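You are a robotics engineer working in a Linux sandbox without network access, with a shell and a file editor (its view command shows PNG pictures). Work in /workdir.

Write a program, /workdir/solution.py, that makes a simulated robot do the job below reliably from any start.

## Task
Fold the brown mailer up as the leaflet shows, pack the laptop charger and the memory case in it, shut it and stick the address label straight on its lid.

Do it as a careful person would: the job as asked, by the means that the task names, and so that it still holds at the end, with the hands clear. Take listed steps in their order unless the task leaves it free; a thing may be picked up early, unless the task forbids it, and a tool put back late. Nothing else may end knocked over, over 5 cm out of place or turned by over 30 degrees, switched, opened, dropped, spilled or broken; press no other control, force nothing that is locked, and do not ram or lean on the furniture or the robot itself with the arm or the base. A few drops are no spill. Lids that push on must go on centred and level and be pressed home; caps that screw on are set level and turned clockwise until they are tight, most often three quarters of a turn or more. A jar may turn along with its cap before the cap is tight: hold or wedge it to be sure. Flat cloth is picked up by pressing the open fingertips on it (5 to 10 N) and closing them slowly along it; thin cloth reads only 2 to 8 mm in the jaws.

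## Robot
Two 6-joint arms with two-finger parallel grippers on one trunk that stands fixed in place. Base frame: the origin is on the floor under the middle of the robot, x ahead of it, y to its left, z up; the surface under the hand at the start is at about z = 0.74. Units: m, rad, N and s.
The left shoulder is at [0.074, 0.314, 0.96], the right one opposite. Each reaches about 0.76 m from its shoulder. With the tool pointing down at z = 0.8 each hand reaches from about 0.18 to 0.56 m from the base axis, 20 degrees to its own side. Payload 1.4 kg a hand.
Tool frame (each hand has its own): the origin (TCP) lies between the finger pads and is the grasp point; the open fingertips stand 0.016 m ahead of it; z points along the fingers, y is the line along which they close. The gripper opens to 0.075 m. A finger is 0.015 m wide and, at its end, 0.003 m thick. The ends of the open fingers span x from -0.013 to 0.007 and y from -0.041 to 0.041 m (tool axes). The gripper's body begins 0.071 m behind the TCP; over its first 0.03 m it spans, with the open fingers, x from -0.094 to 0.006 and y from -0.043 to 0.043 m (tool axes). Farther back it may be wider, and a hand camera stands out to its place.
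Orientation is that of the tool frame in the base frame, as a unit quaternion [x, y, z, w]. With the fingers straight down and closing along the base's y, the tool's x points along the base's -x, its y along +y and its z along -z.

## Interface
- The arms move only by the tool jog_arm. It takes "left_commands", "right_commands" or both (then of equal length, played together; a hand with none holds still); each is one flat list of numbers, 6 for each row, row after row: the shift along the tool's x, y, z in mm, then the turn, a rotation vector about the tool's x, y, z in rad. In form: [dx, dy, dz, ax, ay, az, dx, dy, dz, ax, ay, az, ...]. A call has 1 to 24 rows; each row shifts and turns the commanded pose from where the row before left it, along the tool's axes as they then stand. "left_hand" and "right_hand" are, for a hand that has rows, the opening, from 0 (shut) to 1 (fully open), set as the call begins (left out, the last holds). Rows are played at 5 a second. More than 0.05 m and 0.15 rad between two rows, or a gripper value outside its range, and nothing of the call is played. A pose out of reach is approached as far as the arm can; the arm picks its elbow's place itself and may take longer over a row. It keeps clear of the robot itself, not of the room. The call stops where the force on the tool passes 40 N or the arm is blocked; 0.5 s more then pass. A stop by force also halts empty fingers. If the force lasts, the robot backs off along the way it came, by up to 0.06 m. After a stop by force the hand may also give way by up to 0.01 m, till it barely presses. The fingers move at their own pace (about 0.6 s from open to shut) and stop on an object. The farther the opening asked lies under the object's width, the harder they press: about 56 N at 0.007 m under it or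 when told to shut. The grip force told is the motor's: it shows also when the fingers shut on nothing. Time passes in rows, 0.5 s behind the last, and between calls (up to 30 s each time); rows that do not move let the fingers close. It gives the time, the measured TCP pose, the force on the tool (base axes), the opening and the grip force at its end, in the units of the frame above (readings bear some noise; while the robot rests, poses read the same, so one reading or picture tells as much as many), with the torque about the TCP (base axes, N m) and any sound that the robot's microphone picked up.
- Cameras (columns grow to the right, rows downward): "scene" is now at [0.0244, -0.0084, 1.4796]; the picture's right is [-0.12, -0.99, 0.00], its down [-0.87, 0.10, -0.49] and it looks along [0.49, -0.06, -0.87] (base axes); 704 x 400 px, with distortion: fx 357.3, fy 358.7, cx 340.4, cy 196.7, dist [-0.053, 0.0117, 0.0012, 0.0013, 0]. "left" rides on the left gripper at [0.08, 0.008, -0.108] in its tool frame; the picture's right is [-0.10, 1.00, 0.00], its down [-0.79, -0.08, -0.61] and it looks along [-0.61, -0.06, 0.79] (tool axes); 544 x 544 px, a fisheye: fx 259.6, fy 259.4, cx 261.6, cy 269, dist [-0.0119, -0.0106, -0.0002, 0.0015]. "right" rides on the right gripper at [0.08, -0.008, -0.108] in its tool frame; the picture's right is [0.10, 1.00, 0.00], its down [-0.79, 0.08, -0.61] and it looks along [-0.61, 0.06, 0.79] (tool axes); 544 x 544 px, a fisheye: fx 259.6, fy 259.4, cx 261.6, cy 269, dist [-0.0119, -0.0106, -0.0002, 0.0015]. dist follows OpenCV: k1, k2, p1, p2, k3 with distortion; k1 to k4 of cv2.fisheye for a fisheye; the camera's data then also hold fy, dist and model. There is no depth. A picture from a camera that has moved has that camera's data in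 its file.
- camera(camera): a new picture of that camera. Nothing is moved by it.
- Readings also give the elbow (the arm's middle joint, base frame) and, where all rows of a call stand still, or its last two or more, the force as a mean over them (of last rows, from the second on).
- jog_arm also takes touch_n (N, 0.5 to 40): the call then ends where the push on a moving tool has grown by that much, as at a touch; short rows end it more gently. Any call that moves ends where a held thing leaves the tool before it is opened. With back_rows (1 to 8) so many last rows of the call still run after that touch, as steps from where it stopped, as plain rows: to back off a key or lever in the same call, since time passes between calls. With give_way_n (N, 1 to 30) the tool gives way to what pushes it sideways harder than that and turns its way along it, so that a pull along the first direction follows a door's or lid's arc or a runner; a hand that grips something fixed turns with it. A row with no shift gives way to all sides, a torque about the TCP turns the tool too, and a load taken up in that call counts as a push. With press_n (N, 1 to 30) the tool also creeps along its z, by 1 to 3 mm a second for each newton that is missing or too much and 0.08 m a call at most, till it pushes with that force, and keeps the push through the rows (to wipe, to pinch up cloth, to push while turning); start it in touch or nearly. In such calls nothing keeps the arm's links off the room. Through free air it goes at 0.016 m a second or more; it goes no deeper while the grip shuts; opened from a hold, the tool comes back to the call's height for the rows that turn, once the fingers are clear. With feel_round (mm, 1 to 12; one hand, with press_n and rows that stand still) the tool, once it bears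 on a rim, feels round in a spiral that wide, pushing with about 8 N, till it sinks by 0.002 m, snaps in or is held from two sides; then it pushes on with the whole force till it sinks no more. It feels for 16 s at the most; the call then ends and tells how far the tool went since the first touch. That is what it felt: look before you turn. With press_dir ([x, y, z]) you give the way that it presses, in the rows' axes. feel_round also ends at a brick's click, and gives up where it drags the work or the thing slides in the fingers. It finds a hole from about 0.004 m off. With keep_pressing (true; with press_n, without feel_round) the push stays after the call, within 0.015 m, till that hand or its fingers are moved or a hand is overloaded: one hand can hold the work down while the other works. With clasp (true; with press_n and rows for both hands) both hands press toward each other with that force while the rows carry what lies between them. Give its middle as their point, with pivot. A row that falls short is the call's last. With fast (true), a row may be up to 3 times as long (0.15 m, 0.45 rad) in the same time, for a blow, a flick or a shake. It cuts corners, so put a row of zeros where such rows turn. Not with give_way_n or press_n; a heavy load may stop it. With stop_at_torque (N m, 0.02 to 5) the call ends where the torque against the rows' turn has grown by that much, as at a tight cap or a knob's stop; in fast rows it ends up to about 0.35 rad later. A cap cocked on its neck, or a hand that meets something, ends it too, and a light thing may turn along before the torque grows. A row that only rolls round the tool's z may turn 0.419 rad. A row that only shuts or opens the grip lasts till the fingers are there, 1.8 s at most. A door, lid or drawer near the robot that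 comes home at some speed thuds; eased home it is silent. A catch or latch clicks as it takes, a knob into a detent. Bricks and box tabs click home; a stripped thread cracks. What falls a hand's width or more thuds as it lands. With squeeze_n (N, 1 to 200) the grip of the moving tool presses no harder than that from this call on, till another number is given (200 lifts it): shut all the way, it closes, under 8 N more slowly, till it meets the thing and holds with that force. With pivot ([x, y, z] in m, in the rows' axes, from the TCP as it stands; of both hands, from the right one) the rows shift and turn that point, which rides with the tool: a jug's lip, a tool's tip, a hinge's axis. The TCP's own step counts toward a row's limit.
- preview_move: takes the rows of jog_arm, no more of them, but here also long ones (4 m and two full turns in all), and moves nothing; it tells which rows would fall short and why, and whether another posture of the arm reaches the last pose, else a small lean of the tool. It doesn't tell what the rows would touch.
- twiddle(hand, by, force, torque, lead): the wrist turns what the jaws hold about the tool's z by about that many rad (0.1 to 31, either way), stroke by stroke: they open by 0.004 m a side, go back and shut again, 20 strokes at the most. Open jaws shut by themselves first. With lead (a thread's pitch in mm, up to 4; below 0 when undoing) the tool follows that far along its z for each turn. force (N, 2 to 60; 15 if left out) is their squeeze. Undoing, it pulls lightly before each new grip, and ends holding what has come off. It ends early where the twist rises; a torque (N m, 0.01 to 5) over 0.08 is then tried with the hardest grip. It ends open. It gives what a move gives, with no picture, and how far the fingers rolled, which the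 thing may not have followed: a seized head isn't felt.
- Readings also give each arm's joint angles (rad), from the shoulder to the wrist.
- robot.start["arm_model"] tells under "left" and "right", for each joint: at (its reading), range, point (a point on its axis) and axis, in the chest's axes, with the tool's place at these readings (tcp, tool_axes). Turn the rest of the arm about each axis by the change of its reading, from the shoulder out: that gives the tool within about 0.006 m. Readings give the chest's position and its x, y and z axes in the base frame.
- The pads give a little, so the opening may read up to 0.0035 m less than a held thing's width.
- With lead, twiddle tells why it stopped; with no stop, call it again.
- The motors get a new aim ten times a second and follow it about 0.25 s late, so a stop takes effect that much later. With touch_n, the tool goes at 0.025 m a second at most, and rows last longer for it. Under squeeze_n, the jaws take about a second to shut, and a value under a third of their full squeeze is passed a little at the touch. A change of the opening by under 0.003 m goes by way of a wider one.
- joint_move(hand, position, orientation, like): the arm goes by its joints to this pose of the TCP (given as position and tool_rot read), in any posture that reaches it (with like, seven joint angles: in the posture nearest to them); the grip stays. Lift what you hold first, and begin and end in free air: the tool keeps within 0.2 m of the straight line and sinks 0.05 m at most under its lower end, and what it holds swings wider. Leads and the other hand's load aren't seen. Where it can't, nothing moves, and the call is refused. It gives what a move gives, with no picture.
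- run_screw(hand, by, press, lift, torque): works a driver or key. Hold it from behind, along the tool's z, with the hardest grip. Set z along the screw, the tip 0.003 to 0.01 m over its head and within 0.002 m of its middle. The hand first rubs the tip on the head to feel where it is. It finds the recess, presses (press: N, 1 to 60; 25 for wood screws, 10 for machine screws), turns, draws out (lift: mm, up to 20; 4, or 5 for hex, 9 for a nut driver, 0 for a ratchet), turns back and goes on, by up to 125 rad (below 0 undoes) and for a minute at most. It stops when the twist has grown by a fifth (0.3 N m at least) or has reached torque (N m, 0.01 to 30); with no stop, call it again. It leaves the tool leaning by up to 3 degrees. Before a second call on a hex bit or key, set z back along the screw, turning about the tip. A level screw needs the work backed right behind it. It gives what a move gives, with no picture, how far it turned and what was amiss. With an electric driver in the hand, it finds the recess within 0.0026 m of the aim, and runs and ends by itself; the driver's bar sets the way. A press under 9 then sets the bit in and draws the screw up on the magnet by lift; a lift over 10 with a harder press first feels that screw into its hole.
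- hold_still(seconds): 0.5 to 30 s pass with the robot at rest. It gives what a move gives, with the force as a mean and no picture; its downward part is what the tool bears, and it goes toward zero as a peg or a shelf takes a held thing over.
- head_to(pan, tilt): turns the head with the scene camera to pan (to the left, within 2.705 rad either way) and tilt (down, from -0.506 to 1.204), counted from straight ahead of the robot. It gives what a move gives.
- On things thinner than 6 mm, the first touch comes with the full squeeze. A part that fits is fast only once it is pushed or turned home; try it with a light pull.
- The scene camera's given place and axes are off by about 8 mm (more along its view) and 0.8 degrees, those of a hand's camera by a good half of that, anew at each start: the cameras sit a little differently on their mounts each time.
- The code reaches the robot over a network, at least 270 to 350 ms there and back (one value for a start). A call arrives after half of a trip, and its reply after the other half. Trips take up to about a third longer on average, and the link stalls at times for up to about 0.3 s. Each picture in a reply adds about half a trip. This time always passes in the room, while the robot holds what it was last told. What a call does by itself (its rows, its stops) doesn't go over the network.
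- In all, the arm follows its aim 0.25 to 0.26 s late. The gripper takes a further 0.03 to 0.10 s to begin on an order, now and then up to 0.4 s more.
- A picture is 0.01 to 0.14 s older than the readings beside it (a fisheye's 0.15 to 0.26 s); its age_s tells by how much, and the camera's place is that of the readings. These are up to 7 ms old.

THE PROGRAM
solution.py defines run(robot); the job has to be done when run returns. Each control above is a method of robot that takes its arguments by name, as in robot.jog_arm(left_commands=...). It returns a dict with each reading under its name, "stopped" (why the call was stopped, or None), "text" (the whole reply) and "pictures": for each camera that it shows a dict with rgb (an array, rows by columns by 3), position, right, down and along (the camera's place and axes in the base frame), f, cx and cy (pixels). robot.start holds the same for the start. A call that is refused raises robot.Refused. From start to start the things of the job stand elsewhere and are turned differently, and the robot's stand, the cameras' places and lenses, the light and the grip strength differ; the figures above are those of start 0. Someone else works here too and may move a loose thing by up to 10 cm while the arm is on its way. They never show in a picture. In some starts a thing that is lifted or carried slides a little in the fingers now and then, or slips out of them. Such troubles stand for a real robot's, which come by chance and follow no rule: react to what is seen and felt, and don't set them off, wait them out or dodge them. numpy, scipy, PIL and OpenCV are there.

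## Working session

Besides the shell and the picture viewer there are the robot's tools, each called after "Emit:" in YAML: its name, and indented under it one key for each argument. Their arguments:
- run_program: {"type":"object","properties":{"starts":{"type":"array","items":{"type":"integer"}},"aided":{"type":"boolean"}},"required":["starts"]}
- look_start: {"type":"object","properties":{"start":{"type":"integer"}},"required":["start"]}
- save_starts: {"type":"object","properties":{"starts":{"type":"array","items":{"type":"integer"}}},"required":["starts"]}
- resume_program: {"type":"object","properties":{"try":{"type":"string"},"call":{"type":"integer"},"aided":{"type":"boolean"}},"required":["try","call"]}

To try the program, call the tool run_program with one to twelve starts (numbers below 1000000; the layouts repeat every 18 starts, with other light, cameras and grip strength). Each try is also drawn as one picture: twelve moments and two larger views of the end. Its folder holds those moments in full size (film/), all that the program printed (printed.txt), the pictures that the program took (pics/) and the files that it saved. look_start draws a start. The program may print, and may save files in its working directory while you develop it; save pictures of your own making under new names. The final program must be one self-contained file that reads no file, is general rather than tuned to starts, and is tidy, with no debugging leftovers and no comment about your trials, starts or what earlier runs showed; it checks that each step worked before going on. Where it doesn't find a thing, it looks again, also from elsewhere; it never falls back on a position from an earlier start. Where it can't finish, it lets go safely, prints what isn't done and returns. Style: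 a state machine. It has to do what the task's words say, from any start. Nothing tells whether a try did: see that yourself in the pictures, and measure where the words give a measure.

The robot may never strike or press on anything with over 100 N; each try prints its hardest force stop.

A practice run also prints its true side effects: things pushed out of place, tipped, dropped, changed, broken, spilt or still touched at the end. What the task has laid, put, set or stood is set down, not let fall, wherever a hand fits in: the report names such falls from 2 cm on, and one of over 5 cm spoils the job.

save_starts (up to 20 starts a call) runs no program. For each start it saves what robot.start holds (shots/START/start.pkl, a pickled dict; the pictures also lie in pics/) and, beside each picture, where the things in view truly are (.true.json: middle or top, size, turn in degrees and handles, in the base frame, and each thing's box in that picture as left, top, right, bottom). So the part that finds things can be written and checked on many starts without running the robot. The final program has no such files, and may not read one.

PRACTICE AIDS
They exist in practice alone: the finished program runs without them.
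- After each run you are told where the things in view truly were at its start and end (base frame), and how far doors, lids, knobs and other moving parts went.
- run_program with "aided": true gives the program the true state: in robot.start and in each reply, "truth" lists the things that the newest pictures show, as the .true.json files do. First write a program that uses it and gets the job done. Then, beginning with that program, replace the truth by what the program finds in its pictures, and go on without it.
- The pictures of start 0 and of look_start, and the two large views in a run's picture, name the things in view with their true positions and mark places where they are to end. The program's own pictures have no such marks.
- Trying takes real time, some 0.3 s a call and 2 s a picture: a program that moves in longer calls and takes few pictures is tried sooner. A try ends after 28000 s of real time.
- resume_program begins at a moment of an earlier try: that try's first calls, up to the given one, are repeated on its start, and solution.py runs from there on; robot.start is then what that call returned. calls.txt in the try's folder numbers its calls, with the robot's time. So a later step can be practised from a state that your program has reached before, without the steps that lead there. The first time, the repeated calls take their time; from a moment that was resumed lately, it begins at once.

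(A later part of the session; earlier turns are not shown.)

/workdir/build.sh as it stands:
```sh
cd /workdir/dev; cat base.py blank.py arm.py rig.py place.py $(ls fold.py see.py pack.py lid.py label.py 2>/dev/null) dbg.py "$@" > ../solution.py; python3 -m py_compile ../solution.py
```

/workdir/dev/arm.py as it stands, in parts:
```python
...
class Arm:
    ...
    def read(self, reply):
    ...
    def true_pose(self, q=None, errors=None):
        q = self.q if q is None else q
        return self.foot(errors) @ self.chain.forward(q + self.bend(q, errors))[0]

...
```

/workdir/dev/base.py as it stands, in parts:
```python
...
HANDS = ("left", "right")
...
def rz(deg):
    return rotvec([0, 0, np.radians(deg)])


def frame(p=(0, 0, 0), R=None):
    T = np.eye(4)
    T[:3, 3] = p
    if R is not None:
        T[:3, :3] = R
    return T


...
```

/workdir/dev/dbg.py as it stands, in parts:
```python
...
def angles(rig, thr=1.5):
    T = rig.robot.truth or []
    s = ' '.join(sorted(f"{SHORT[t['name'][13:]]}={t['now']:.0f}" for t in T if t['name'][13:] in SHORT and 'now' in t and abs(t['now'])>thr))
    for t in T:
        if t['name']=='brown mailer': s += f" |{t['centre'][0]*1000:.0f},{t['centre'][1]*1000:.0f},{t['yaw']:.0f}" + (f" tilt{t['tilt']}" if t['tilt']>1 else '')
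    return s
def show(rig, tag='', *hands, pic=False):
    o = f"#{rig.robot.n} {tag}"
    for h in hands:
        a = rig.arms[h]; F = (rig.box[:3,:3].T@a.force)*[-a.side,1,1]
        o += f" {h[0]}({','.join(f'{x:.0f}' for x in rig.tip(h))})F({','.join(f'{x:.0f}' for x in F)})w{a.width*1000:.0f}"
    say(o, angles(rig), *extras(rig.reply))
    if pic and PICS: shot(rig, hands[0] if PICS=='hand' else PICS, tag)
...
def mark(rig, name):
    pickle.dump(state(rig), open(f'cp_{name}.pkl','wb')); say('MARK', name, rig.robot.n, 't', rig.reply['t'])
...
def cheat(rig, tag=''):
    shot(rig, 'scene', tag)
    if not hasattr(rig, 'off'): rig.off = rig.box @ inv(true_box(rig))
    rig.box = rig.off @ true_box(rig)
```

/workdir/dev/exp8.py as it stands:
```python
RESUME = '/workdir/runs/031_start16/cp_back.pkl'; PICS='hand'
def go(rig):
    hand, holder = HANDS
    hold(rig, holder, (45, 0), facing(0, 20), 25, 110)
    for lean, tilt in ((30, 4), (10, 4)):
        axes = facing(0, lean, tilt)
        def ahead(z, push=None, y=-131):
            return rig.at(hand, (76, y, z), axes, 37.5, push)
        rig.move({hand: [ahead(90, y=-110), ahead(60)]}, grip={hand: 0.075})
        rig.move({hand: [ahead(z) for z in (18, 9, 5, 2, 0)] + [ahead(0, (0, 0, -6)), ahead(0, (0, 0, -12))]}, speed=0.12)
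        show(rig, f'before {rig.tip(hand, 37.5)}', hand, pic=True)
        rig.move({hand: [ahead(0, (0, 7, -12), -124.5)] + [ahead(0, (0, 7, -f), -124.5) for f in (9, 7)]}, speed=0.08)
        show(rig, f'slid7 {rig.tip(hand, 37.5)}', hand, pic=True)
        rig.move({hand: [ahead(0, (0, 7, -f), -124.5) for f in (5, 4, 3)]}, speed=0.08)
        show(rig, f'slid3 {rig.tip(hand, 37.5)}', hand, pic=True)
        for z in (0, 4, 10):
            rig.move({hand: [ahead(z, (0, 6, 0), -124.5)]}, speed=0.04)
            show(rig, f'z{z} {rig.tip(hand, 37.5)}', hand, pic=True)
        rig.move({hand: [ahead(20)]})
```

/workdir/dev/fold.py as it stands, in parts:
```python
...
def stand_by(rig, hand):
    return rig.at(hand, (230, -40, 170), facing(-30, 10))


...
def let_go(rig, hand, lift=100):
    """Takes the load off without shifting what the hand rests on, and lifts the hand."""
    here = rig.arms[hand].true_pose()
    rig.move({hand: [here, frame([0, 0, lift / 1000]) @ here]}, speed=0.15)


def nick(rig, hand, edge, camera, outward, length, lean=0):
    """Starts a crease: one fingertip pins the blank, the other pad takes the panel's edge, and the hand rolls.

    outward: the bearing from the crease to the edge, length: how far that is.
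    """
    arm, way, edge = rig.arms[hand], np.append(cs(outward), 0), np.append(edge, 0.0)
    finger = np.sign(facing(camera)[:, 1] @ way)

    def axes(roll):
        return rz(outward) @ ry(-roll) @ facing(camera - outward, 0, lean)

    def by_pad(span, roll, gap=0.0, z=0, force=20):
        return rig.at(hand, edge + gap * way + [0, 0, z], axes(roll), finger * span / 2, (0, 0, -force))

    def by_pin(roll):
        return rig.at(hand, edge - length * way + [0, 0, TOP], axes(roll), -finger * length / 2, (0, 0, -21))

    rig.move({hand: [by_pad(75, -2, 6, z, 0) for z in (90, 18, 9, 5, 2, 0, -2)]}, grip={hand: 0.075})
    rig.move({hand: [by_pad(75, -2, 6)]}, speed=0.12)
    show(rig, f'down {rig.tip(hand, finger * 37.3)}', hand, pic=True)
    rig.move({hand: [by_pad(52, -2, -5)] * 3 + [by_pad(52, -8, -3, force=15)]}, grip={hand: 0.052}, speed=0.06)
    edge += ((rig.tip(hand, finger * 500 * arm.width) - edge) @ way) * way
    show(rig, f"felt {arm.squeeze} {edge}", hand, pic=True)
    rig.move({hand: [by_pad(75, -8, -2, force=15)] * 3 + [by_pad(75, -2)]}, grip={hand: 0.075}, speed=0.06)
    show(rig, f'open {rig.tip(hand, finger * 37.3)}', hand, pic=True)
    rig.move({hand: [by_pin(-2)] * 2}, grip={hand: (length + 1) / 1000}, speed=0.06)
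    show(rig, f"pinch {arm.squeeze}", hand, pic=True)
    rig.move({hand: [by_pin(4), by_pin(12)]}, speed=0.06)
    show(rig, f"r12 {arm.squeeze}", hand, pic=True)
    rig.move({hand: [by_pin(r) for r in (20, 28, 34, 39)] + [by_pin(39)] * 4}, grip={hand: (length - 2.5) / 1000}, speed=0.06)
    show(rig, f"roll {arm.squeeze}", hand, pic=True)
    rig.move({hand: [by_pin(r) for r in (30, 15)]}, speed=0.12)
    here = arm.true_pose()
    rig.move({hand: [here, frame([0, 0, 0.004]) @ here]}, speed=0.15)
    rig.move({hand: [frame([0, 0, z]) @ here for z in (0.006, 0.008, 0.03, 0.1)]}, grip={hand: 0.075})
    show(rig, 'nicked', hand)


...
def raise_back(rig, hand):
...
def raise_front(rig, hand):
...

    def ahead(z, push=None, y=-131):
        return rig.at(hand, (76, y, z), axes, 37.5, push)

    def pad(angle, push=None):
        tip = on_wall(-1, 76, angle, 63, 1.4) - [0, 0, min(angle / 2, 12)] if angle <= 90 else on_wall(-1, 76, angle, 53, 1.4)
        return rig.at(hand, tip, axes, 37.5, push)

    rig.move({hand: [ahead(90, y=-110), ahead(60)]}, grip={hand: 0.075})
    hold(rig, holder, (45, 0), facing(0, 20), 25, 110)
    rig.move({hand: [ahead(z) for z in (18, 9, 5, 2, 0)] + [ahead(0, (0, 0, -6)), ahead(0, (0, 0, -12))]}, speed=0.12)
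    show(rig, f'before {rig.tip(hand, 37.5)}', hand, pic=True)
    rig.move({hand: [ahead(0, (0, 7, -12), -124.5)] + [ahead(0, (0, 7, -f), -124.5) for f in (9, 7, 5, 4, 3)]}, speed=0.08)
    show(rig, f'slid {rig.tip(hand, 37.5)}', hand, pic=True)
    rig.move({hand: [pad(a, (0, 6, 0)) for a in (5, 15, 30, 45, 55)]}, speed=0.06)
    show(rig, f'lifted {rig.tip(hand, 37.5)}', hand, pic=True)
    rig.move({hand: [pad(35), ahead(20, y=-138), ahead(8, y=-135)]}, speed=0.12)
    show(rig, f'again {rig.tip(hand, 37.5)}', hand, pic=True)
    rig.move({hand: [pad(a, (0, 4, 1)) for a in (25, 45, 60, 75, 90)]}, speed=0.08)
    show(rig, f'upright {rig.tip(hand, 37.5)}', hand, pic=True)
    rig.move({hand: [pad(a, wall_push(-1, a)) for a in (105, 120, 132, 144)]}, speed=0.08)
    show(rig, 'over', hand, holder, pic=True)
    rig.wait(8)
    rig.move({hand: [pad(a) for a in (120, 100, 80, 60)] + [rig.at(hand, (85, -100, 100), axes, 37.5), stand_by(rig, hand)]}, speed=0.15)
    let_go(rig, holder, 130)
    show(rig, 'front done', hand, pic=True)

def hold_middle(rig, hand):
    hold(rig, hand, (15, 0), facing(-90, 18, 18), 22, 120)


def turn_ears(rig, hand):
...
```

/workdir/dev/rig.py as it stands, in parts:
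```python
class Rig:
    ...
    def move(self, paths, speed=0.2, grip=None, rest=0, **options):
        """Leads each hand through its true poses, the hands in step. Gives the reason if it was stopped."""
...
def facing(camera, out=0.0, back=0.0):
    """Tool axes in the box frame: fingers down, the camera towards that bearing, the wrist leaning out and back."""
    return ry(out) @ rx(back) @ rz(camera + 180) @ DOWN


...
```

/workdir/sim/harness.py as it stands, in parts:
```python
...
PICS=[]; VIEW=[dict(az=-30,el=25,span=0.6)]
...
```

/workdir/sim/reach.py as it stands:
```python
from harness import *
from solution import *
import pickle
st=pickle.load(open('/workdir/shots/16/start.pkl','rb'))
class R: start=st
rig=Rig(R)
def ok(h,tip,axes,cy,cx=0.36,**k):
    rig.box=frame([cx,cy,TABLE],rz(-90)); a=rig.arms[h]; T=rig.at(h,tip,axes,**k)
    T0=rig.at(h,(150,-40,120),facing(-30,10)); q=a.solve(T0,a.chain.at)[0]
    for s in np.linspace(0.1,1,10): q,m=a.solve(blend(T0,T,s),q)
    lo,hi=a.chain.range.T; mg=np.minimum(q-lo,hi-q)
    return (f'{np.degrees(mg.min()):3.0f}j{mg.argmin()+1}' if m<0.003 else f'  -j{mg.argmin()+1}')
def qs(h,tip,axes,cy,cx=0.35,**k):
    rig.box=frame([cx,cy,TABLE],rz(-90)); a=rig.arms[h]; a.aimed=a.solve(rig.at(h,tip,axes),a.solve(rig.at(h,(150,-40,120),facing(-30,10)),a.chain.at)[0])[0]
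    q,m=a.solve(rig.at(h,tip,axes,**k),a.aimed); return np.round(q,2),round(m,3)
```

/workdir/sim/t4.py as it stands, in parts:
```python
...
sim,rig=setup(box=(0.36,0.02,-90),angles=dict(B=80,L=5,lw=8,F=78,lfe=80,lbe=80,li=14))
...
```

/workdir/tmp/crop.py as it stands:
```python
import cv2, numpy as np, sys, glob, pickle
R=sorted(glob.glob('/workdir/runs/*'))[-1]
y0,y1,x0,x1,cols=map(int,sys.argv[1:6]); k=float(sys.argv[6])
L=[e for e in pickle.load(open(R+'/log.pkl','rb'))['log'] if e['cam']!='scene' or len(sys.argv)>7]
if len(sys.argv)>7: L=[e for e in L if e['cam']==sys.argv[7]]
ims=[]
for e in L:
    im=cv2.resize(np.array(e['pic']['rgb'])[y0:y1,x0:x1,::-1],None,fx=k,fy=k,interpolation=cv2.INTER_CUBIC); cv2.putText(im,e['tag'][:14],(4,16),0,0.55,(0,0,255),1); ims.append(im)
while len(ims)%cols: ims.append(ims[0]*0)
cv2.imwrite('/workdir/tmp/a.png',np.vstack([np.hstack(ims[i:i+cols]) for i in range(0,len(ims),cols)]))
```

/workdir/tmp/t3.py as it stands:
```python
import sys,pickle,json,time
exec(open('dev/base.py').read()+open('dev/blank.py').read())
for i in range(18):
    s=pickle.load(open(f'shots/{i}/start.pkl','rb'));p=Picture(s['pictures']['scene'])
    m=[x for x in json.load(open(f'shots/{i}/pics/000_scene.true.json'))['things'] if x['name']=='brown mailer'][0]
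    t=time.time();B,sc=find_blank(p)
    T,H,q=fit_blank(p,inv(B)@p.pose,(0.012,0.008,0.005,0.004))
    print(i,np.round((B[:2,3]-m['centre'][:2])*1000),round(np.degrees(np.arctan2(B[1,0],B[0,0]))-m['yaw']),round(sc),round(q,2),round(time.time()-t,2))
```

```bash
cd /workdir; R=$(ls -d runs/* | tail -1); cat $R/out.txt; python3 tmp/crop.py 215 290 165 245 6 3
```

```text
#90 hold r(46,2,1)F(1,-2,26)w0 B=80 L=-8 ri=16 |344,10,-95
#92 before [  76.4 -132.     2.3] l(78,-95,4)F(1,-1,14)w75 B=80 L=-8 li=16 |344,10,-95
#94 slid7 [  78.7 -127.8    3.5] l(80,-90,5)F(-2,0,-1)w75 B=79 L=-8 li=16 |344,10,-95 stopped in row 5 (right hand): the force on the tool passed its limit at 40 N (the readings are from after the stop); the commanded pose is now the measured one
#96 slid3 [ 77.8 -88.    6.6] l(80,-51,13)F(1,-1,0)w75 B=78 L=-8 li=16 |365,7,-101
#98 z0 [ 73.1 -85.8   8.5] l(75,-49,16)F(0,1,-2)w75 B=78 L=-8 li=16 |365,7,-101
#100 z4 [ 73.  -84.6  12.5] l(75,-48,20)F(-0,1,-1)w75 B=78 L=-8 li=16 |365,7,-101
#102 z10 [ 73.5 -86.2  17. ] l(75,-50,24)F(-0,-0,-2)w75 B=78 L=-8 li=16 |365,7,-101
#106 before [  61.2 -105.7   14.8] l(62,-69,22)F(10,-12,25)w74 B=75 L=-8 ri=16 |378,-11,-101
#108 slid7 [ 63.2 -88.5  18. ] l(63,-52,26)F(7,-12,15)w74 B=74 L=-8 ri=16 |383,-16,-101
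#110 slid3 [ 64.  -88.6  18.8] l(64,-52,27)F(7,-12,10)w74 B=74 L=-8 ri=16 |383,-16,-101
#112 z0 [ 63.9 -89.1  19. ] l(64,-52,27)F(6,-9,11)w74 B=74 L=-8 ri=16 |383,-16,-101
#114 z4 [ 64.1 -89.3  19.5] l(64,-53,27)F(1,-4,6)w74 B=74 L=-8 ri=15 |383,-16,-101
#116 z10 [ 65.  -90.7  20.6] l(65,-54,28)F(0,-3,2)w75 B=74 L=-8 ri=15 |383,-16,-101
```

View /workdir/tmp/a.png

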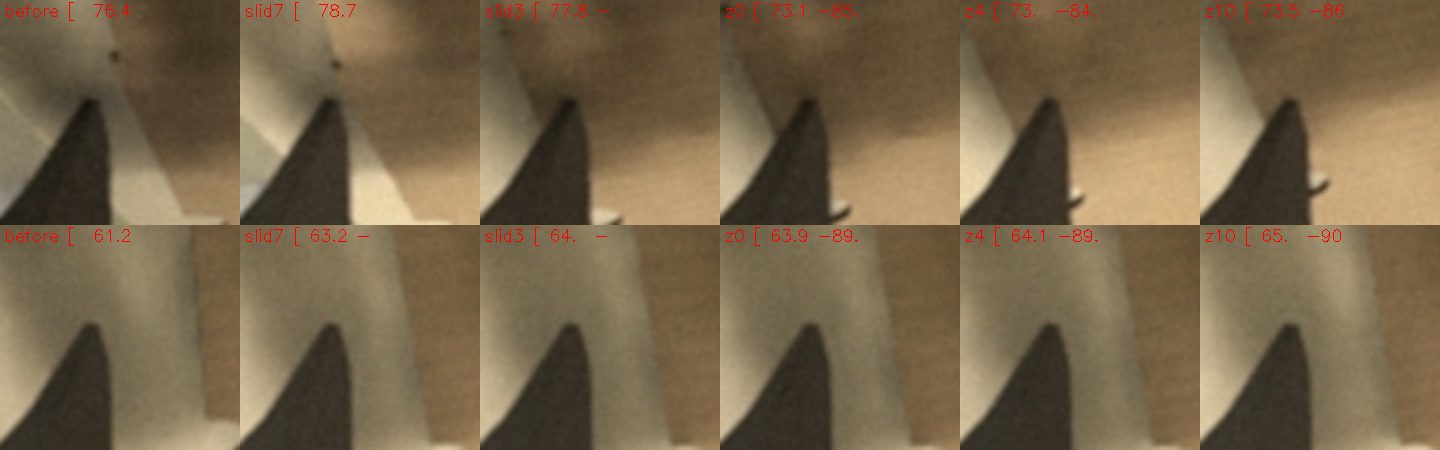

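```bash
cd /workdir; sed -i 's/hold(rig, holder, (45, 0), facing(0, 20), 25, 110)/hold(rig, holder, (60, 5), facing(0, 35), 24, 110)/' dev/exp8.py dev/fold.py; sed -i 's/((30, 4), (10, 4))/((30, 4), (18, 4))/' dev/exp8.py; ./build.sh exp8.py
```

```text
(no output)
```

Emit:
resume_program:
  try: "031_start16"
  call: 87
  aided: true

```text
start 16: the program ran to its end; ended at 218 s after 31 calls; force stops 1, the hardest at 40 N; side effects: return box is still touched; picture: runs/033_start16/film.png
truly, at the start (base frame, m): brown mailer middle [0.334, -0.023, 0.741], turned -93.0 degrees; laptop charger middle [0.292, 0.352, 0.751], turned -82.0 degrees; brown mailer inside top [0.338, -0.023, 0.743], turned -93.0 degrees; memory case middle [0.493, 0.331, 0.748], turned -21.0 degrees; address label middle [0.476, -0.287, 0.815], turned -76.0 degrees; new keyboard middle [0.41, -0.565, 0.751], turned 0.0 degrees; retaining cap middle [0.431, -0.696, 0.767], turned -90.0 degrees; brown mailer left inner wall middle [0.345, 0.176, 0.741], turned to 0.0 degrees (shut 90.0, open 0.0); brown mailer left front ear middle [0.249, 0.104, 0.741], turned to -0.0 degrees (shut 90.0, open 0.0); brown mailer left wall top middle [0.343, 0.142, 0.741], turned to 0.0 degrees (shut 90.0, open 0.0); brown mailer left outer wall middle [0.341, 0.107, 0.741], turned to 0.0 degrees (shut 90.0, open 0.0); label feeder middle [0.501, -0.281, 0.777], turned -76.0 degrees; steel bracket middle [0.475, -0.707, 0.765], turned -90.0 degrees; retaining cap middle [0.519, -0.696, 0.767], turned -90.0 degrees; brown mailer right inner wall middle [0.323, -0.222, 0.741], turned to 0.0 degrees (shut 90.0, open 0.0); brown mailer left back ear middle [0.432, 0.094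, 0.741], turned to 0.0 degrees (shut 90.0, open 0.0)
truly, at the end (base frame, m): brown mailer middle [0.349, 0.011, 0.741], turned -97.0 degrees; laptop charger middle [0.292, 0.352, 0.751], turned -82.0 degrees; brown mailer inside top [0.353, 0.01, 0.743], turned -97.0 degrees; memory case middle [0.493, 0.331, 0.748], turned -21.0 degrees; address label middle [0.476, -0.287, 0.815], turned -76.0 degrees; brown mailer left front ear middle [0.274, 0.144, 0.742], turned to 0.2 degrees (shut 90.0, open 0.0); brown mailer right outer wall middle [0.333, -0.118, 0.741], turned to 0.0 degrees (shut 90.0, open 0.0); brown mailer right back ear middle [0.401, -0.119, 0.771], turned to -0.9 degrees (shut 90.0, open 0.0); brown mailer front wall middle [0.257, 0.023, 0.742], turned to 0.6 degrees (shut 90.0, open 0.0); brown mailer back wall middle [0.416, 0.002, 0.773], turned to 78.6 degrees (shut 90.0, open 0.0); brown mailer right wall top middle [0.328, -0.153, 0.742], turned to 0.2 degrees (shut 90.0, open 0.0); brown mailer right front ear middle [0.243, -0.099, 0.742], turned to 0.0 degrees (shut 90.0, open 0.0); brown mailer left outer wall middle [0.366, 0.14, 0.742], turned to 0.3 degrees (shut 90.0, open 0.0); brown mailer right inner wall middle [0.324, -0.185, 0.75], turned to 15.5 degrees (shut 90.0, open 0.0); brown mailer left wall top middle [0.37, 0.174, 0.742], turned to 0.2 degrees (shut 90.0, open 0.0); brown mailer right lid wing middle [0.429, -0.111, 0.861], turned to 0.0 degrees (shut 90.0, open 0.0)
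truly, parts that move: brown mailer left inner wall turns from 90 (shut) to 0 (open) degrees: 0 at the start, 0 to 15.9 on the way, 15.8 at the end; brown mailer left front ear turns from 90 (shut) to 0 (open) degrees: -0 at the start, -0 to 0.2 on the way, 0.2 at the end; brown mailer left wall top turns from 90 (shut) to 0 (open) degrees: 0 at the start, 0 to 0.2 on the way, 0.2 at the end; brown mailer left outer wall turns from 90 (shut) to 0 (open) degrees: 0 at the start, 0 to 0.3 on the way, 0.3 at the end; brown mailer right inner wall turns from 90 (shut) to 0 (open) degrees: 0 at the start, 0 to 15.5 on the way, 15.5 at the end; brown mailer left back ear turns from 90 (shut) to 0 (open) degrees: 0 at the start, -0.9 to 0 on the way, -0.9 at the end; brown mailer left lid wing turns from 90 (shut) to 0 (open) degrees: 20 at the start, 19.9 to 20 on the way, 19.9 at the end; brown mailer right lid wing turns from 90 (shut) to 0 (open) degrees: 0 at the start, 0 to 0 on the way, 0 at the end
```

```bash
cd /workdir; R=$(ls -d runs/* | tail -1); cat $R/out.txt; python3 tmp/crop.py 215 290 165 245 6 3
```

```text
#90 hold r(63,5,0)F(5,-3,26)w0 B=80 L=-8 li=16 lw=20 ri=16 |344,10,-95
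#92 before [  75.1 -128.4    2. ] l(77,-91,4)F(-0,1,12)w74 B=80 ri=16 |344,10,-95
#94 slid7 [  79.9 -117.7    2.1] l(82,-80,4)F(-2,-2,2)w74 B=79 li=16 ri=16 |347,10,-96
#96 slid3 [  79.7 -117.5    2.1] l(81,-80,4)F(-0,-2,3)w75 B=79 li=16 ri=16 |347,10,-97
#98 z0 [  79.6 -118.     2.7] l(81,-81,5)F(1,-2,0)w74 B=79 li=16 ri=16 |347,10,-97
#100 z4 [  79.4 -117.7    5.2] l(81,-80,7)F(1,-3,-1)w74 B=79 li=16 ri=16 |347,10,-97
#102 z10 [ 71.1 -93.6  17.9] l(73,-57,23)F(-1,2,-1)w74 B=79 li=16 ri=16 |348,11,-97
#106 before [  74.5 -129.4    1.4] l(76,-92,4)F(1,0,12)w74 B=79 L=-8 ri=16 |348,11,-97
#108 slid7 [  78.6 -115.9    1.5] l(80,-79,4)F(2,-6,4)w74 B=79 li=16 ri=16 |349,11,-97
#110 slid3 [  79.3 -115.2    1.7] l(80,-78,5)F(1,-4,0)w74 B=79 li=16 ri=16 |349,11,-97
#112 z0 [  77.9 -115.5    2.6] l(79,-78,6)F(0,-4,-0)w74 B=79 li=16 ri=16 |349,11,-97
#114 z4 [ 70.5 -99.8   9.8] l(71,-63,15)F(-1,-1,-2)w74 B=79 li=16 ri=16 |349,11,-97
#116 z10 [ 68.1 -91.9  17.6] l(69,-55,24)F(-0,-0,-0)w74 B=79 ri=16 |349,11,-97
```

View /workdir/tmp/a.png

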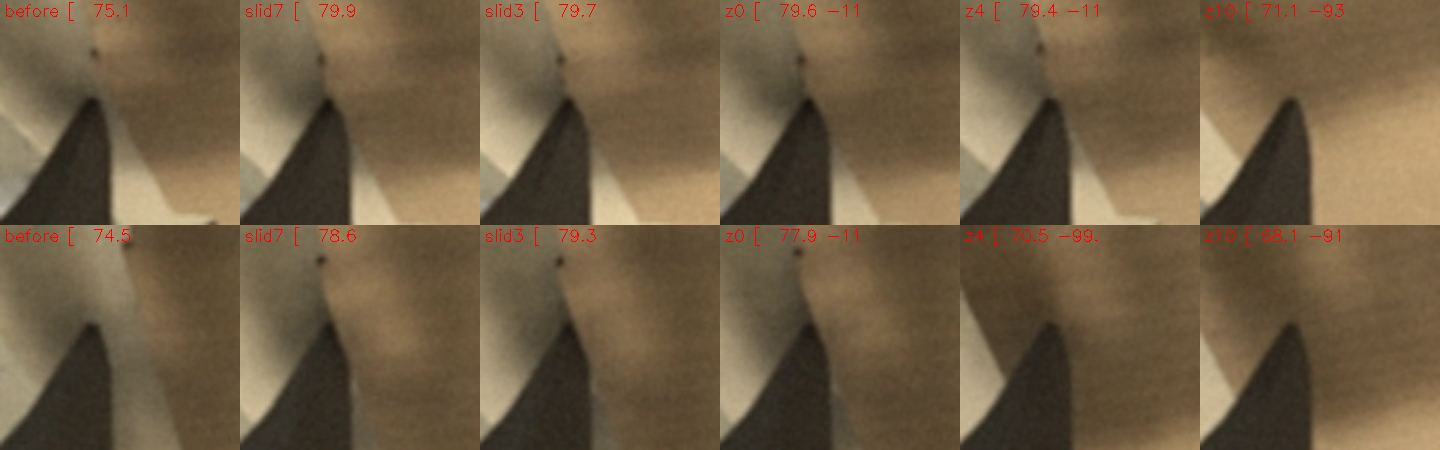

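```bash
cd /workdir; python3 - <<'E'
s=open('dev/fold.py').read()
a=s.index("    rig.move({hand: [by_pin(-2)] * 2}"); b=s.index("    here = arm.true_pose()\n    rig.move({hand: [here, frame([0, 0, 0.004])")
new='''    rig.move({hand: [by_pin(-2.5)] * 2 + [by_pin(r) for r in np.arange(3.5, 42, 6)]}, grip={hand: (length - 1.5) / 1000})
    show(rig, f"roll {arm.squeeze}", hand, pic=True)
    rig.move({hand: [by_pin(r) for r in (30, 15)]})
'''
s=s[:a]+new+s[b:]
s=s.replace("-finger * length / 2, (0, 0, -21))","-finger * length / 2, (0, 0, -force))").replace("length, lean=0):","length, lean=0, force=21):")
s=s.replace("by_pad(75, -2","by_pad(75, -2.5").replace("by_pad(52, -2, -5)","by_pad(52, -2.5, -5)")
open('dev/fold.py','w').write(s)
E
cat > dev/exp8.py <<'E'
RESUME = '/workdir/runs/027_start16/cp_wnick.pkl'; PICS=None
def go(rig):
    L, R = HANDS
    for length, force in ((63, 25), (65, 27), (61, 25)):
        nick(rig, L, (50, -124.5), 0, -90, length, 0, force)
        rig.move({L: [stand_by(rig, L)]})
        cheat(rig, 'fnick'); show(rig)
        if 'F=' in angles(rig): break
    mark(rig, 'fnick')
E
./build.sh exp8.py
```

```text
(no output)
```

Emit:
resume_program:
  try: "027_start16"
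  call: 72
  aided: true

```text
start 16: the program ran to its end; ended at 197 s after 30 calls; force stops 0; side effects: none; picture: runs/034_start16/film.png
truly, at the start (base frame, m): brown mailer middle [0.334, -0.023, 0.741], turned -93.0 degrees; laptop charger middle [0.292, 0.352, 0.751], turned -82.0 degrees; brown mailer inside top [0.338, -0.023, 0.743], turned -93.0 degrees; memory case middle [0.493, 0.331, 0.748], turned -21.0 degrees; address label middle [0.476, -0.287, 0.815], turned -76.0 degrees; new keyboard middle [0.41, -0.565, 0.751], turned 0.0 degrees; retaining cap middle [0.431, -0.696, 0.767], turned -90.0 degrees; brown mailer left inner wall middle [0.345, 0.176, 0.741], turned to 0.0 degrees (shut 90.0, open 0.0); brown mailer left front ear middle [0.249, 0.104, 0.741], turned to -0.0 degrees (shut 90.0, open 0.0); brown mailer left wall top middle [0.343, 0.142, 0.741], turned to 0.0 degrees (shut 90.0, open 0.0); brown mailer left outer wall middle [0.341, 0.107, 0.741], turned to 0.0 degrees (shut 90.0, open 0.0); label feeder middle [0.501, -0.281, 0.777], turned -76.0 degrees; steel bracket middle [0.475, -0.707, 0.765], turned -90.0 degrees; retaining cap middle [0.519, -0.696, 0.767], turned -90.0 degrees; brown mailer right inner wall middle [0.323, -0.222, 0.741], turned to 0.0 degrees (shut 90.0, open 0.0); brown mailer left back ear middle [0.432, 0.094, 0.741], turned to 0.0 degrees (shut 90.0, open 0.0)
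truly, at the end (base frame, m): brown mailer middle [0.361, 0.008, 0.741], turned -95.0 degrees; laptop charger middle [0.292, 0.352, 0.751], turned -82.0 degrees; brown mailer inside top [0.365, 0.007, 0.743], turned -95.0 degrees; memory case middle [0.493, 0.331, 0.748], turned -21.0 degrees; address label middle [0.476, -0.287, 0.815], turned -76.0 degrees; brown mailer left inner wall middle [0.38, 0.205, 0.75], turned to 14.9 degrees (shut 90.0, open 0.0); brown mailer right inner wall middle [0.342, -0.189, 0.75], turned to 14.9 degrees (shut 90.0, open 0.0); brown mailer left wall top middle [0.377, 0.172, 0.742], turned to -0.1 degrees (shut 90.0, open 0.0); brown mailer right wall top middle [0.345, -0.156, 0.742], turned to 0.1 degrees (shut 90.0, open 0.0); brown mailer left front ear middle [0.284, 0.138, 0.755], turned to 0.4 degrees (shut 90.0, open 0.0); brown mailer right front ear middle [0.261, -0.106, 0.755], turned to 0.3 degrees (shut 90.0, open 0.0); brown mailer left outer wall middle [0.373, 0.137, 0.742], turned to 0.4 degrees (shut 90.0, open 0.0); brown mailer right outer wall middle [0.349, -0.122, 0.742], turned to 0.2 degrees (shut 90.0, open 0.0); brown mailer left back ear middle [0.464, 0.121, 0.742], turned to 0.4 degrees (shut 90.0, open 0.0); brown mailer right back ear middle [0.441, -0.123, 0.742], turned to 0.4 degrees (shut 90.0, open 0.0); label feeder middle [0.501, -0.281, 0.777], turned -76.0 degrees
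truly, parts that move: brown mailer left inner wall turns from 90 (shut) to 0 (open) degrees: 0 at the start, 0 to 16 on the way, 14.9 at the end; brown mailer left front ear turns from 90 (shut) to 0 (open) degrees: -0 at the start, -0 to 0.7 on the way, 0.4 at the end; brown mailer left wall top turns from 90 (shut) to 0 (open) degrees: 0 at the start, -0.1 to 0.2 on the way, -0.1 at the end; brown mailer left outer wall turns from 90 (shut) to 0 (open) degrees: 0 at the start, 0 to 0.8 on the way, 0.4 at the end; brown mailer right inner wall turns from 90 (shut) to 0 (open) degrees: 0 at the start, 0 to 15.5 on the way, 14.9 at the end; brown mailer left back ear turns from 90 (shut) to 0 (open) degrees: 0 at the start, 0 to 0.7 on the way, 0.4 at the end; brown mailer left lid wing turns from 90 (shut) to 0 (open) degrees: 15.1 at the start, 15.1 to 15.1 on the way, 15.1 at the end; brown mailer lid turns from 90 (shut) to 0 (open) degrees: 0.1 at the start, 0.1 to 0.1 on the way, 0.1 at the end
```

```bash
cd /workdir; R=$(ls -d runs/* | tail -1); cat $R/out.txt
```

```text
#74 down [  49.2 -133.9    0. ] l(49,-97,1)F(-0,0,18)w75 li=16 ri=16 |343,11,-94
#75 felt 0.1 [  50.  -125.6    0. ] l(48,-100,3)F(-2,3,14)w52 li=16 ri=15 |344,11,-94
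#76 open [  48.9 -125.1    0.2] l(49,-88,1)F(1,-2,20)w74 li=16 ri=15 |344,11,-94
#77 roll 0.1 l(49,-80,22)F(-2,2,19)w61 F=2 li=15 ri=15 |346,10,-94
#80 nicked l(49,-86,107)F(2,-1,-1)w74 F=2 li=15 ri=15 |346,10,-94
#82  li=15 ri=15 |346,10,-94
#84 down [  51.2 -131.9    0.6] l(51,-95,1)F(-1,-2,19)w74 F=2 li=15 ri=15 |346,10,-94
#85 felt 0.1 [  50.  -122.5    0. ] l(49,-97,3)F(-2,3,14)w51 F=2 li=15 ri=15 |350,10,-95
#86 open [  50.8 -121.4    0.6] l(51,-84,1)F(1,-4,20)w75 F=2 li=15 ri=15 |350,10,-95
#87 roll 0.1 l(50,-75,22)F(-2,3,22)w63 F=15 li=15 ri=15 |351,9,-95
#90 nicked l(50,-80,112)F(1,-2,-1)w74 F=15 li=15 ri=15 |351,9,-95
#92  li=15 ri=15 |351,9,-95
#94 down [  49.9 -131.5    0.8] l(50,-94,2)F(-1,-1,19)w74 F=15 li=15 ri=15 |351,9,-95
#95 felt 0.2 [  50.  -120.7    0. ] l(49,-95,3)F(-1,2,14)w52 F=16 li=15 ri=15 |353,9,-95
#96 open [  50.  -120.     0.4] l(50,-83,1)F(-1,-2,20)w75 F=16 li=15 ri=15 |354,9,-95
#97 roll 0.0 l(49,-76,21)F(-1,2,18)w60 F=56 li=15 ri=15 |358,8,-95
#100 nicked l(50,-82,109)F(-1,-0,-1)w75 F=26 li=15 ri=15 |361,8,-95
#102  li=15 ri=15 |361,8,-95
MARK fnick 102 t 196.7
```

```bash
cd /workdir; python3 - <<'E'
s=open('dev/fold.py').read()
a=s.index("    rig.move({hand: [ahead(z) for z in (18, 9, 5, 2, 0)]"); b=s.index("    rig.move({hand: [pad(a, (0, 4, 1)) for a in (25, 45")
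s=s[:a]+"    rig.move({hand: [ahead(20), ahead(4)]}, speed=0.1)\n    show(rig, 'before', hand, pic=True)\n"+s[b:]
s=s.replace("def ahead(z, push=None, y=-131):","def ahead(z, push=None, y=-134):").replace("for a in (25, 45, 60, 75, 90)]","for a in (15, 30, 45, 60, 75, 90)]").replace("min(angle / 2, 12)","12")
open('dev/fold.py','w').write(s)
E
cat > dev/exp8.py <<'E'
RESUME = '/workdir/runs/034_start16/cp_fnick.pkl'; PICS=None
def go(rig):
    L, R = HANDS
    raise_back(rig, L); cheat(rig, 'back'); mark(rig, 'back')
    raise_front(rig, L); rig.move({R: [stand_by(rig, R)]}); cheat(rig, 'front'); show(rig); mark(rig, 'front')
    hold_middle(rig, R); turn_ears(rig, L); rig.move({L: [stand_by(rig, L)]}); let_go(rig, R, 130); rig.move({R: [stand_by(rig, R)]}); cheat(rig, 'ears'); show(rig); mark(rig, 'ears')
E
./build.sh exp8.py; cat sim/t3.py sim/t4.py
```

```text
from harness import *
from solution import *
VIEW[:]=[dict(az=-125,el=30,span=0.55,at=(-30,0,80))]
sim,rig=setup(box=(0.36,0.02,-90),angles=dict(B=80,L=5,lw=8,F=78))
try:

    hold_middle(rig,'right'); turn_ears(rig,'left'); roll_side(rig,'left')
finally: save(4)
from harness import *
from solution import *
VIEW[:]=[dict(az=-90,el=3,span=0.28,at=(-130,0,70),size=(300,260),hide=('platform','upper','fore','R:','camera','strut','j4','j5','F'))]
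sim,rig=setup(box=(0.36,0.02,-90),angles=dict(B=80,L=5,lw=8,F=78,lfe=80,lbe=80,li=14))
hold_middle(rig,'right')
try: roll_side(rig,'left')
finally: save(4)
```

Emit:
resume_program:
  try: "034_start16"
  call: 102
  aided: true

```text
start 16: the program ran to its end; ended at 308 s after 40 calls; force stops 1, the hardest at 40 N; side effects: none; picture: runs/035_start16/film.png
truly, at the start (base frame, m): brown mailer middle [0.334, -0.023, 0.741], turned -93.0 degrees; laptop charger middle [0.292, 0.352, 0.751], turned -82.0 degrees; brown mailer inside top [0.338, -0.023, 0.743], turned -93.0 degrees; memory case middle [0.493, 0.331, 0.748], turned -21.0 degrees; address label middle [0.476, -0.287, 0.815], turned -76.0 degrees; new keyboard middle [0.41, -0.565, 0.751], turned 0.0 degrees; retaining cap middle [0.431, -0.696, 0.767], turned -90.0 degrees; brown mailer left inner wall middle [0.345, 0.176, 0.741], turned to 0.0 degrees (shut 90.0, open 0.0); brown mailer left front ear middle [0.249, 0.104, 0.741], turned to -0.0 degrees (shut 90.0, open 0.0); brown mailer left wall top middle [0.343, 0.142, 0.741], turned to 0.0 degrees (shut 90.0, open 0.0); brown mailer left outer wall middle [0.341, 0.107, 0.741], turned to 0.0 degrees (shut 90.0, open 0.0); label feeder middle [0.501, -0.281, 0.777], turned -76.0 degrees; steel bracket middle [0.475, -0.707, 0.765], turned -90.0 degrees; retaining cap middle [0.519, -0.696, 0.767], turned -90.0 degrees; brown mailer right inner wall middle [0.323, -0.222, 0.741], turned to 0.0 degrees (shut 90.0, open 0.0); brown mailer left back ear middle [0.432, 0.094, 0.741], turned to 0.0 degrees (shut 90.0, open 0.0)
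truly, at the end (base frame, m): brown mailer middle [0.381, 0.012, 0.742], turned -105.0 degrees; laptop charger middle [0.292, 0.352, 0.751], turned -82.0 degrees; brown mailer inside top [0.385, 0.011, 0.743], turned -105.0 degrees; memory case middle [0.493, 0.331, 0.748], turned -21.0 degrees; address label middle [0.476, -0.287, 0.815], turned -76.0 degrees; brown mailer left inner wall middle [0.432, 0.203, 0.75], turned to 14.8 degrees (shut 90.0, open 0.0); brown mailer right inner wall middle [0.331, -0.18, 0.75], turned to 14.9 degrees (shut 90.0, open 0.0); brown mailer left wall top middle [0.423, 0.171, 0.742], turned to -0.1 degrees (shut 90.0, open 0.0); brown mailer left front ear middle [0.327, 0.153, 0.755], turned to 0.4 degrees (shut 90.0, open 0.0); brown mailer right wall top middle [0.339, -0.148, 0.742], turned to 0.1 degrees (shut 90.0, open 0.0); brown mailer left outer wall middle [0.414, 0.137, 0.742], turned to 0.2 degrees (shut 90.0, open 0.0); brown mailer right outer wall middle [0.348, -0.114, 0.742], turned to 0.0 degrees (shut 90.0, open 0.0); brown mailer right front ear middle [0.264, -0.084, 0.755], turned to 0.2 degrees (shut 90.0, open 0.0); brown mailer left back ear middle [0.501, 0.107, 0.746], turned to 0.3 degrees (shut 90.0, open 0.0); brown mailer right back ear middle [0.438, -0.13, 0.746], turned to 0.4 degrees (shut 90.0, open 0.0); label feeder middle [0.501, -0.281, 0.777], turned -76.0 degrees
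truly, parts that move: brown mailer left inner wall turns from 90 (shut) to 0 (open) degrees: 0 at the start, 0 to 16 on the way, 14.8 at the end; brown mailer left front ear turns from 90 (shut) to 0 (open) degrees: -0 at the start, -0 to 0.7 on the way, 0.4 at the end; brown mailer left wall top turns from 90 (shut) to 0 (open) degrees: 0 at the start, -0.1 to 0.2 on the way, -0.1 at the end; brown mailer left outer wall turns from 90 (shut) to 0 (open) degrees: 0 at the start, 0 to 0.8 on the way, 0.2 at the end; brown mailer right inner wall turns from 90 (shut) to 0 (open) degrees: 0 at the start, 0 to 15.5 on the way, 14.9 at the end; brown mailer left back ear turns from 90 (shut) to 0 (open) degrees: 0 at the start, 0 to 0.7 on the way, 0.3 at the end; brown mailer left lid wing turns from 90 (shut) to 0 (open) degrees: 15.1 at the start, 15.1 to 26.9 on the way, 26.8 at the end; brown mailer lid turns from 90 (shut) to 0 (open) degrees: 0.1 at the start, -1.6 to 0.1 on the way, -1.1 at the end
```

```bash
cd /workdir; R=$(ls -d runs/* | tail -1); cat $R/out.txt; python3 tmp/crop.py 60 340 150 550 3 1.2 scene
```

```text
#106 hold r(42,-38,-1)F(0,-1,25)w0 F=26 lw=15 ri=15 |362,8,-95
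#107 beside l(165,195,-7)F(0,-3,2)w0 F=26 lw=15 ri=15 |362,8,-95
#108 under l(133,211,12)F(13,-10,11)w0 F=26 lw=15 ri=15 |362,8,-95
#109 lift l(95,107,96)F(-1,-3,1)w0 B=7 F=26 L=-2 lw=27 |362,8,-96
#110 slide l(71,62,45)F(-1,-5,1)w0 B=7 F=26 L=-2 li=15 lw=27 |362,8,-96
#111 over l(78,-8,4)F(0,5,-0)w0 r(42,-38,-1)F(-0,-1,25)w0 B=7 F=26 li=15 |362,8,-96
#116 back done l(230,-35,166)F(1,-0,1)w0 li=15 ri=15 |362,7,-96 tilt7
MARK back 117 t 237.8
#121 hold r(57,6,0)F(5,-2,28)w0 B=9 F=26 li=15 ri=15 |363,8,-96
#122 before l(78,-98,4)F(-1,-0,2)w75 B=9 F=26 li=15 ri=15 |363,8,-96
#123 upright [ 84.6 -80.7  48.6] l(86,-43,47)F(-1,0,0)w75 B=9 F=26 li=15 ri=15 |381,12,-105 stopped in row 13 (right hand): the force on the tool passed its limit at 40 N (the readings are from after the stop); the commanded pose is now the measured one
#124 over l(92,37,29)F(-2,3,-1)w75 r(49,16,7)F(1,-1,1)w0 B=9 F=26 li=15 |381,12,-105
#127 front done l(229,-38,168)F(-0,-1,-1)w75 B=9 F=26 li=15 ri=15 |381,12,-105
#129  li=15 ri=15 |381,12,-105
MARK front 129 t 271.2
#132 hold r(-12,19,62)F(-2,1,-0)w0 B=9 F=26 |381,12,-105
MISS left 0 4 [  6.5  64.3  34.4  85.7  60.9 -21. ]
MISS left 1 6 [ 6.9 72.  34.4 76.  53.6 -8.4]
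#133 behind l(139,92,25)F(1,3,1)w0 B=9 F=26 li=15 lw=27 |381,12,-105
#134 back ear l(55,52,34)F(1,-2,1)w0 B=9 F=26 li=15 lw=27 |381,12,-105
#136 ahead l(138,-85,17)F(0,-0,1)w0 B=9 F=26 li=15 |381,12,-105
#137 front ear l(54,-41,21)F(-1,0,-1)w0 B=9 F=26 li=15 |381,12,-105
#138 ears done l(151,-18,102)F(-1,0,-1)w0 B=9 F=26 li=15 |381,12,-105
#142  li=15 ri=15 |381,12,-105
MARK ears 142 t 307.8
```

View /workdir/tmp/a.png

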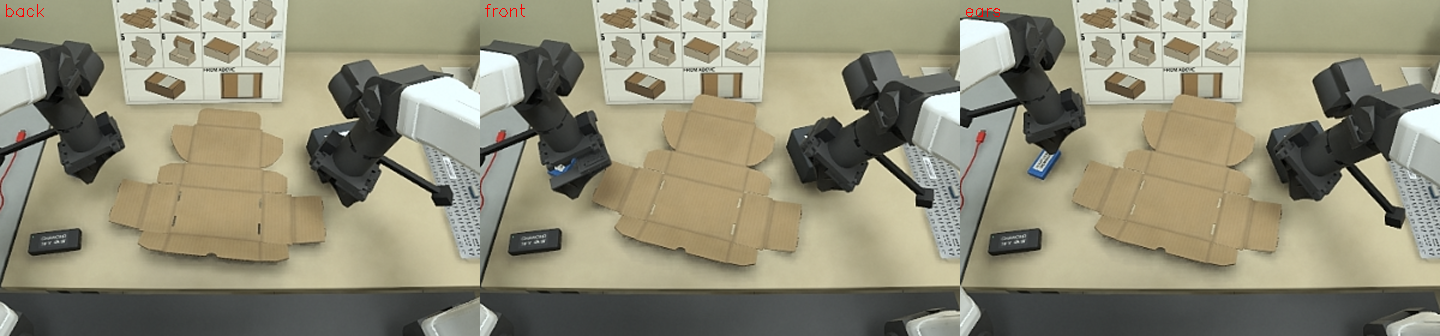

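```bash
cd /workdir; ls runs/035_start16/film runs/033_start16/film; sed -n 121,125p runs/035_start16/calls.txt; python3 - <<'E'
import pickle, numpy as np
np.set_printoptions(precision=2,suppress=True,linewidth=200)
for r in ('033','035'):
  d=pickle.load(open(f'/workdir/runs/{r}_start16/log.pkl','rb'))
  for e in d['defl']:
    if (r=='033' and e['n']<95) or 118<e['n']<125 or 106<e['n']<109: print(r,e['n'],e['h'],len(e['path']), 'aim',e['path'][-1], 'q',e['q'], 'F',e['F'])
E
grep -i -n stop runs/033_start16/calls.txt runs/033_start16/printed.txt | head
```

```text
runs/033_start16/film:
00_181s.png
01_181s.png
02_181s.png
03_181s.png
04_192s.png
05_192s.png
06_203s.png
07_203s.png
08_214s.png
09_214s.png
10_218s.png
11_218s.png

runs/035_start16/film:
00_139s.png
01_157s.png
02_166s.png
03_187s.png
04_197s.png
05_226s.png
06_238s.png
07_251s.png
08_266s.png
09_286s.png
10_302s.png
11_308s.png
121 246.0 s jog_arm
122 247.5 s jog_arm
123 251.3 s jog_arm
124 253.9 s jog_arm
125 262.8 s hold_still
033 88 right 7 aim [ 0.56  0.26  2.06  0.45  1.08 -0.75] q [ 0.56  0.27  2.04  0.45  1.08 -0.75] F [-0.5 -0.7  1.5]
033 89 right 4 aim [ 0.57  0.56  2.19  0.01  1.08 -0.74] q [ 0.56  0.54  2.18  0.04  1.08 -0.74] F [-0.2  1.4  1.7]
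033 90 right 3 aim [ 0.56  0.64  2.25  0.09  1.19 -0.75] q [ 0.57  0.54  2.2   0.02  1.1  -0.73] F [-3.7 -4.3 26.4]
033 91 left 8 aim [ 0.66  0.11  2.45  0.28  1.19 -0.95] q [ 0.66  0.12  2.43  0.3   1.19 -0.95] F [ 1.6 -2.  -1.9]
033 92 left 8 aim [ 0.66  0.38  2.55  0.    1.22 -0.95] q [ 0.66  0.34  2.5   0.01  1.19 -0.94] F [ 1.1 -0.2 12.2]
033 94 left 5 aim [ 0.63  0.36  2.48 -0.04  1.27 -0.99] q [ 0.64  0.35  2.47  0.04  1.21 -0.97] F [-1.8 -2.1  2.1]
033 108 left 5 aim [ 0.75  0.4   2.35  0.15  1.45 -0.93] q [ 0.75  0.4   2.34  0.22  1.4  -0.91] F [-6.1  3.1  4.4]
035 107 left 3 aim [-0.01  1.49  0.6   0.85  0.6   0.26] q [-0.01  1.58  0.45  0.95  0.6   0.26] F [-2.6  0.3  2. ]
035 108 left 4 aim [0.09 1.42 0.77 0.64 0.63 0.42] q [0.05 1.44 0.71 0.65 0.61 0.43] F [-9.1 13.8 11.3]
035 119 right 7 aim [ 0.53  0.3   2.    0.47  1.07 -0.76] q [ 0.52  0.29  2.    0.48  1.06 -0.77] F [-2.4 -1.2  0.4]
035 120 right 4 aim [ 0.53  0.59  2.14  0.04  1.07 -0.76] q [ 0.54  0.57  2.13  0.05  1.08 -0.74] F [-1.6 -1.9  3.7]
035 121 right 3 aim [ 0.54  0.68  2.19  0.1   1.19 -0.75] q [ 0.55  0.58  2.14  0.03  1.1  -0.73] F [-2.3 -4.9 28.1]
035 122 left 3 aim [ 0.62  0.36  2.45  0.05  1.17 -1.01] q [ 0.62  0.38  2.43  0.08  1.16 -1.  ] F [-0.3 -0.5  1.8]
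035 123 left 13 aim [ 0.51  0.38  2.08  0.38  1.17 -1.13] q [ 0.51  0.42  2.09  0.51  1.13 -1.12] F [ 0.1 -0.6  0.5]
035 124 left 9 aim [ 0.46  0.59  1.92  0.41  1.19 -1.19] q [ 0.46  0.58  1.92  0.39  1.2  -1.2 ] F [ 3.2 -2.4 -1.4]
```

View /workdir/runs/035_start16/film.png

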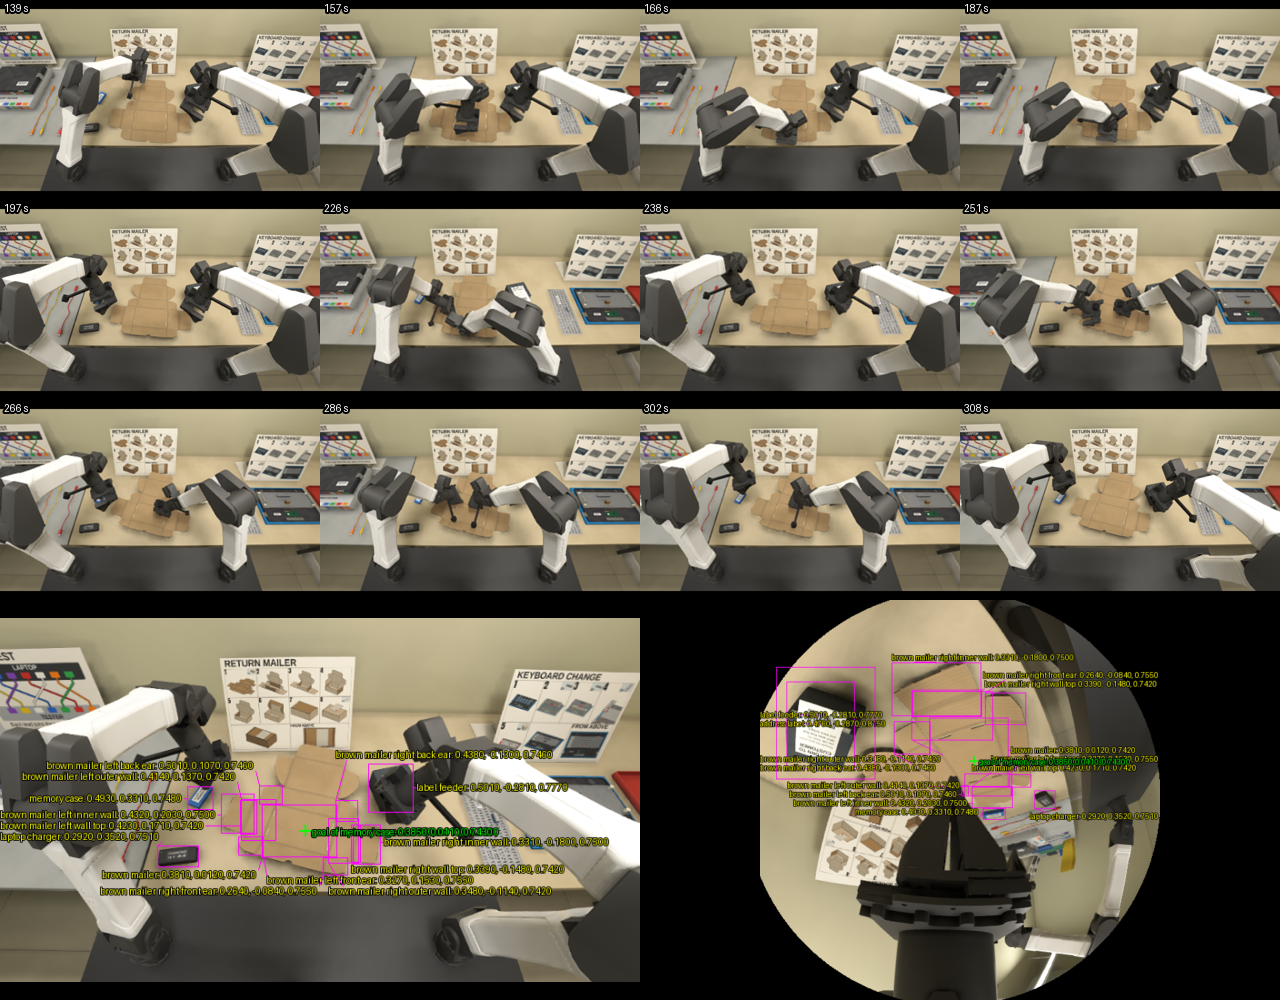

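```bash
cd /workdir/sim; cat > /tmp/r1.py <<'E'
import sys; sys.path[:0]=['/workdir','/workdir/sim']
from reach import *
np.set_printoptions(precision=2)
for cy in (0.0,-0.08):
  for yaw in (-15,-25,-35):
    print(cy,yaw,[qs('right',(x,195,5),rz(yaw)@facing(-90,58),cy,0.35)[0] for x in (165,112)])
E
python3 /tmp/r1.py
```

```text
0.0 -15 [array([-0.05,  1.17,  1.28,  0.37,  0.59,  0.38]), array([0.06, 1.15, 1.35, 0.18, 0.63, 0.55])]
0.0 -25 [array([-0.05,  1.06,  1.57, -0.03,  0.67,  0.65]), array([ 0.06,  1.06,  1.6 , -0.17,  0.73,  0.8 ])]
0.0 -35 [array([-0.04,  0.99,  1.78, -0.34,  0.78,  0.88]), array([ 0.08,  1.  ,  1.8 , -0.45,  0.86,  1.  ])]
-0.08 -15 [array([-0.21,  1.28,  1.03,  0.75,  0.56,  0.09]), array([-0.11,  1.2 ,  1.22,  0.49,  0.58,  0.28])]
-0.08 -25 [array([-0.22,  1.12,  1.41,  0.29,  0.59,  0.39]), array([-0.11,  1.07,  1.53,  0.07,  0.64,  0.57])]
-0.08 -35 [array([-0.22,  1.02,  1.67, -0.09,  0.67,  0.66]), array([-0.1 ,  0.99,  1.76, -0.27,  0.74,  0.81])]
```

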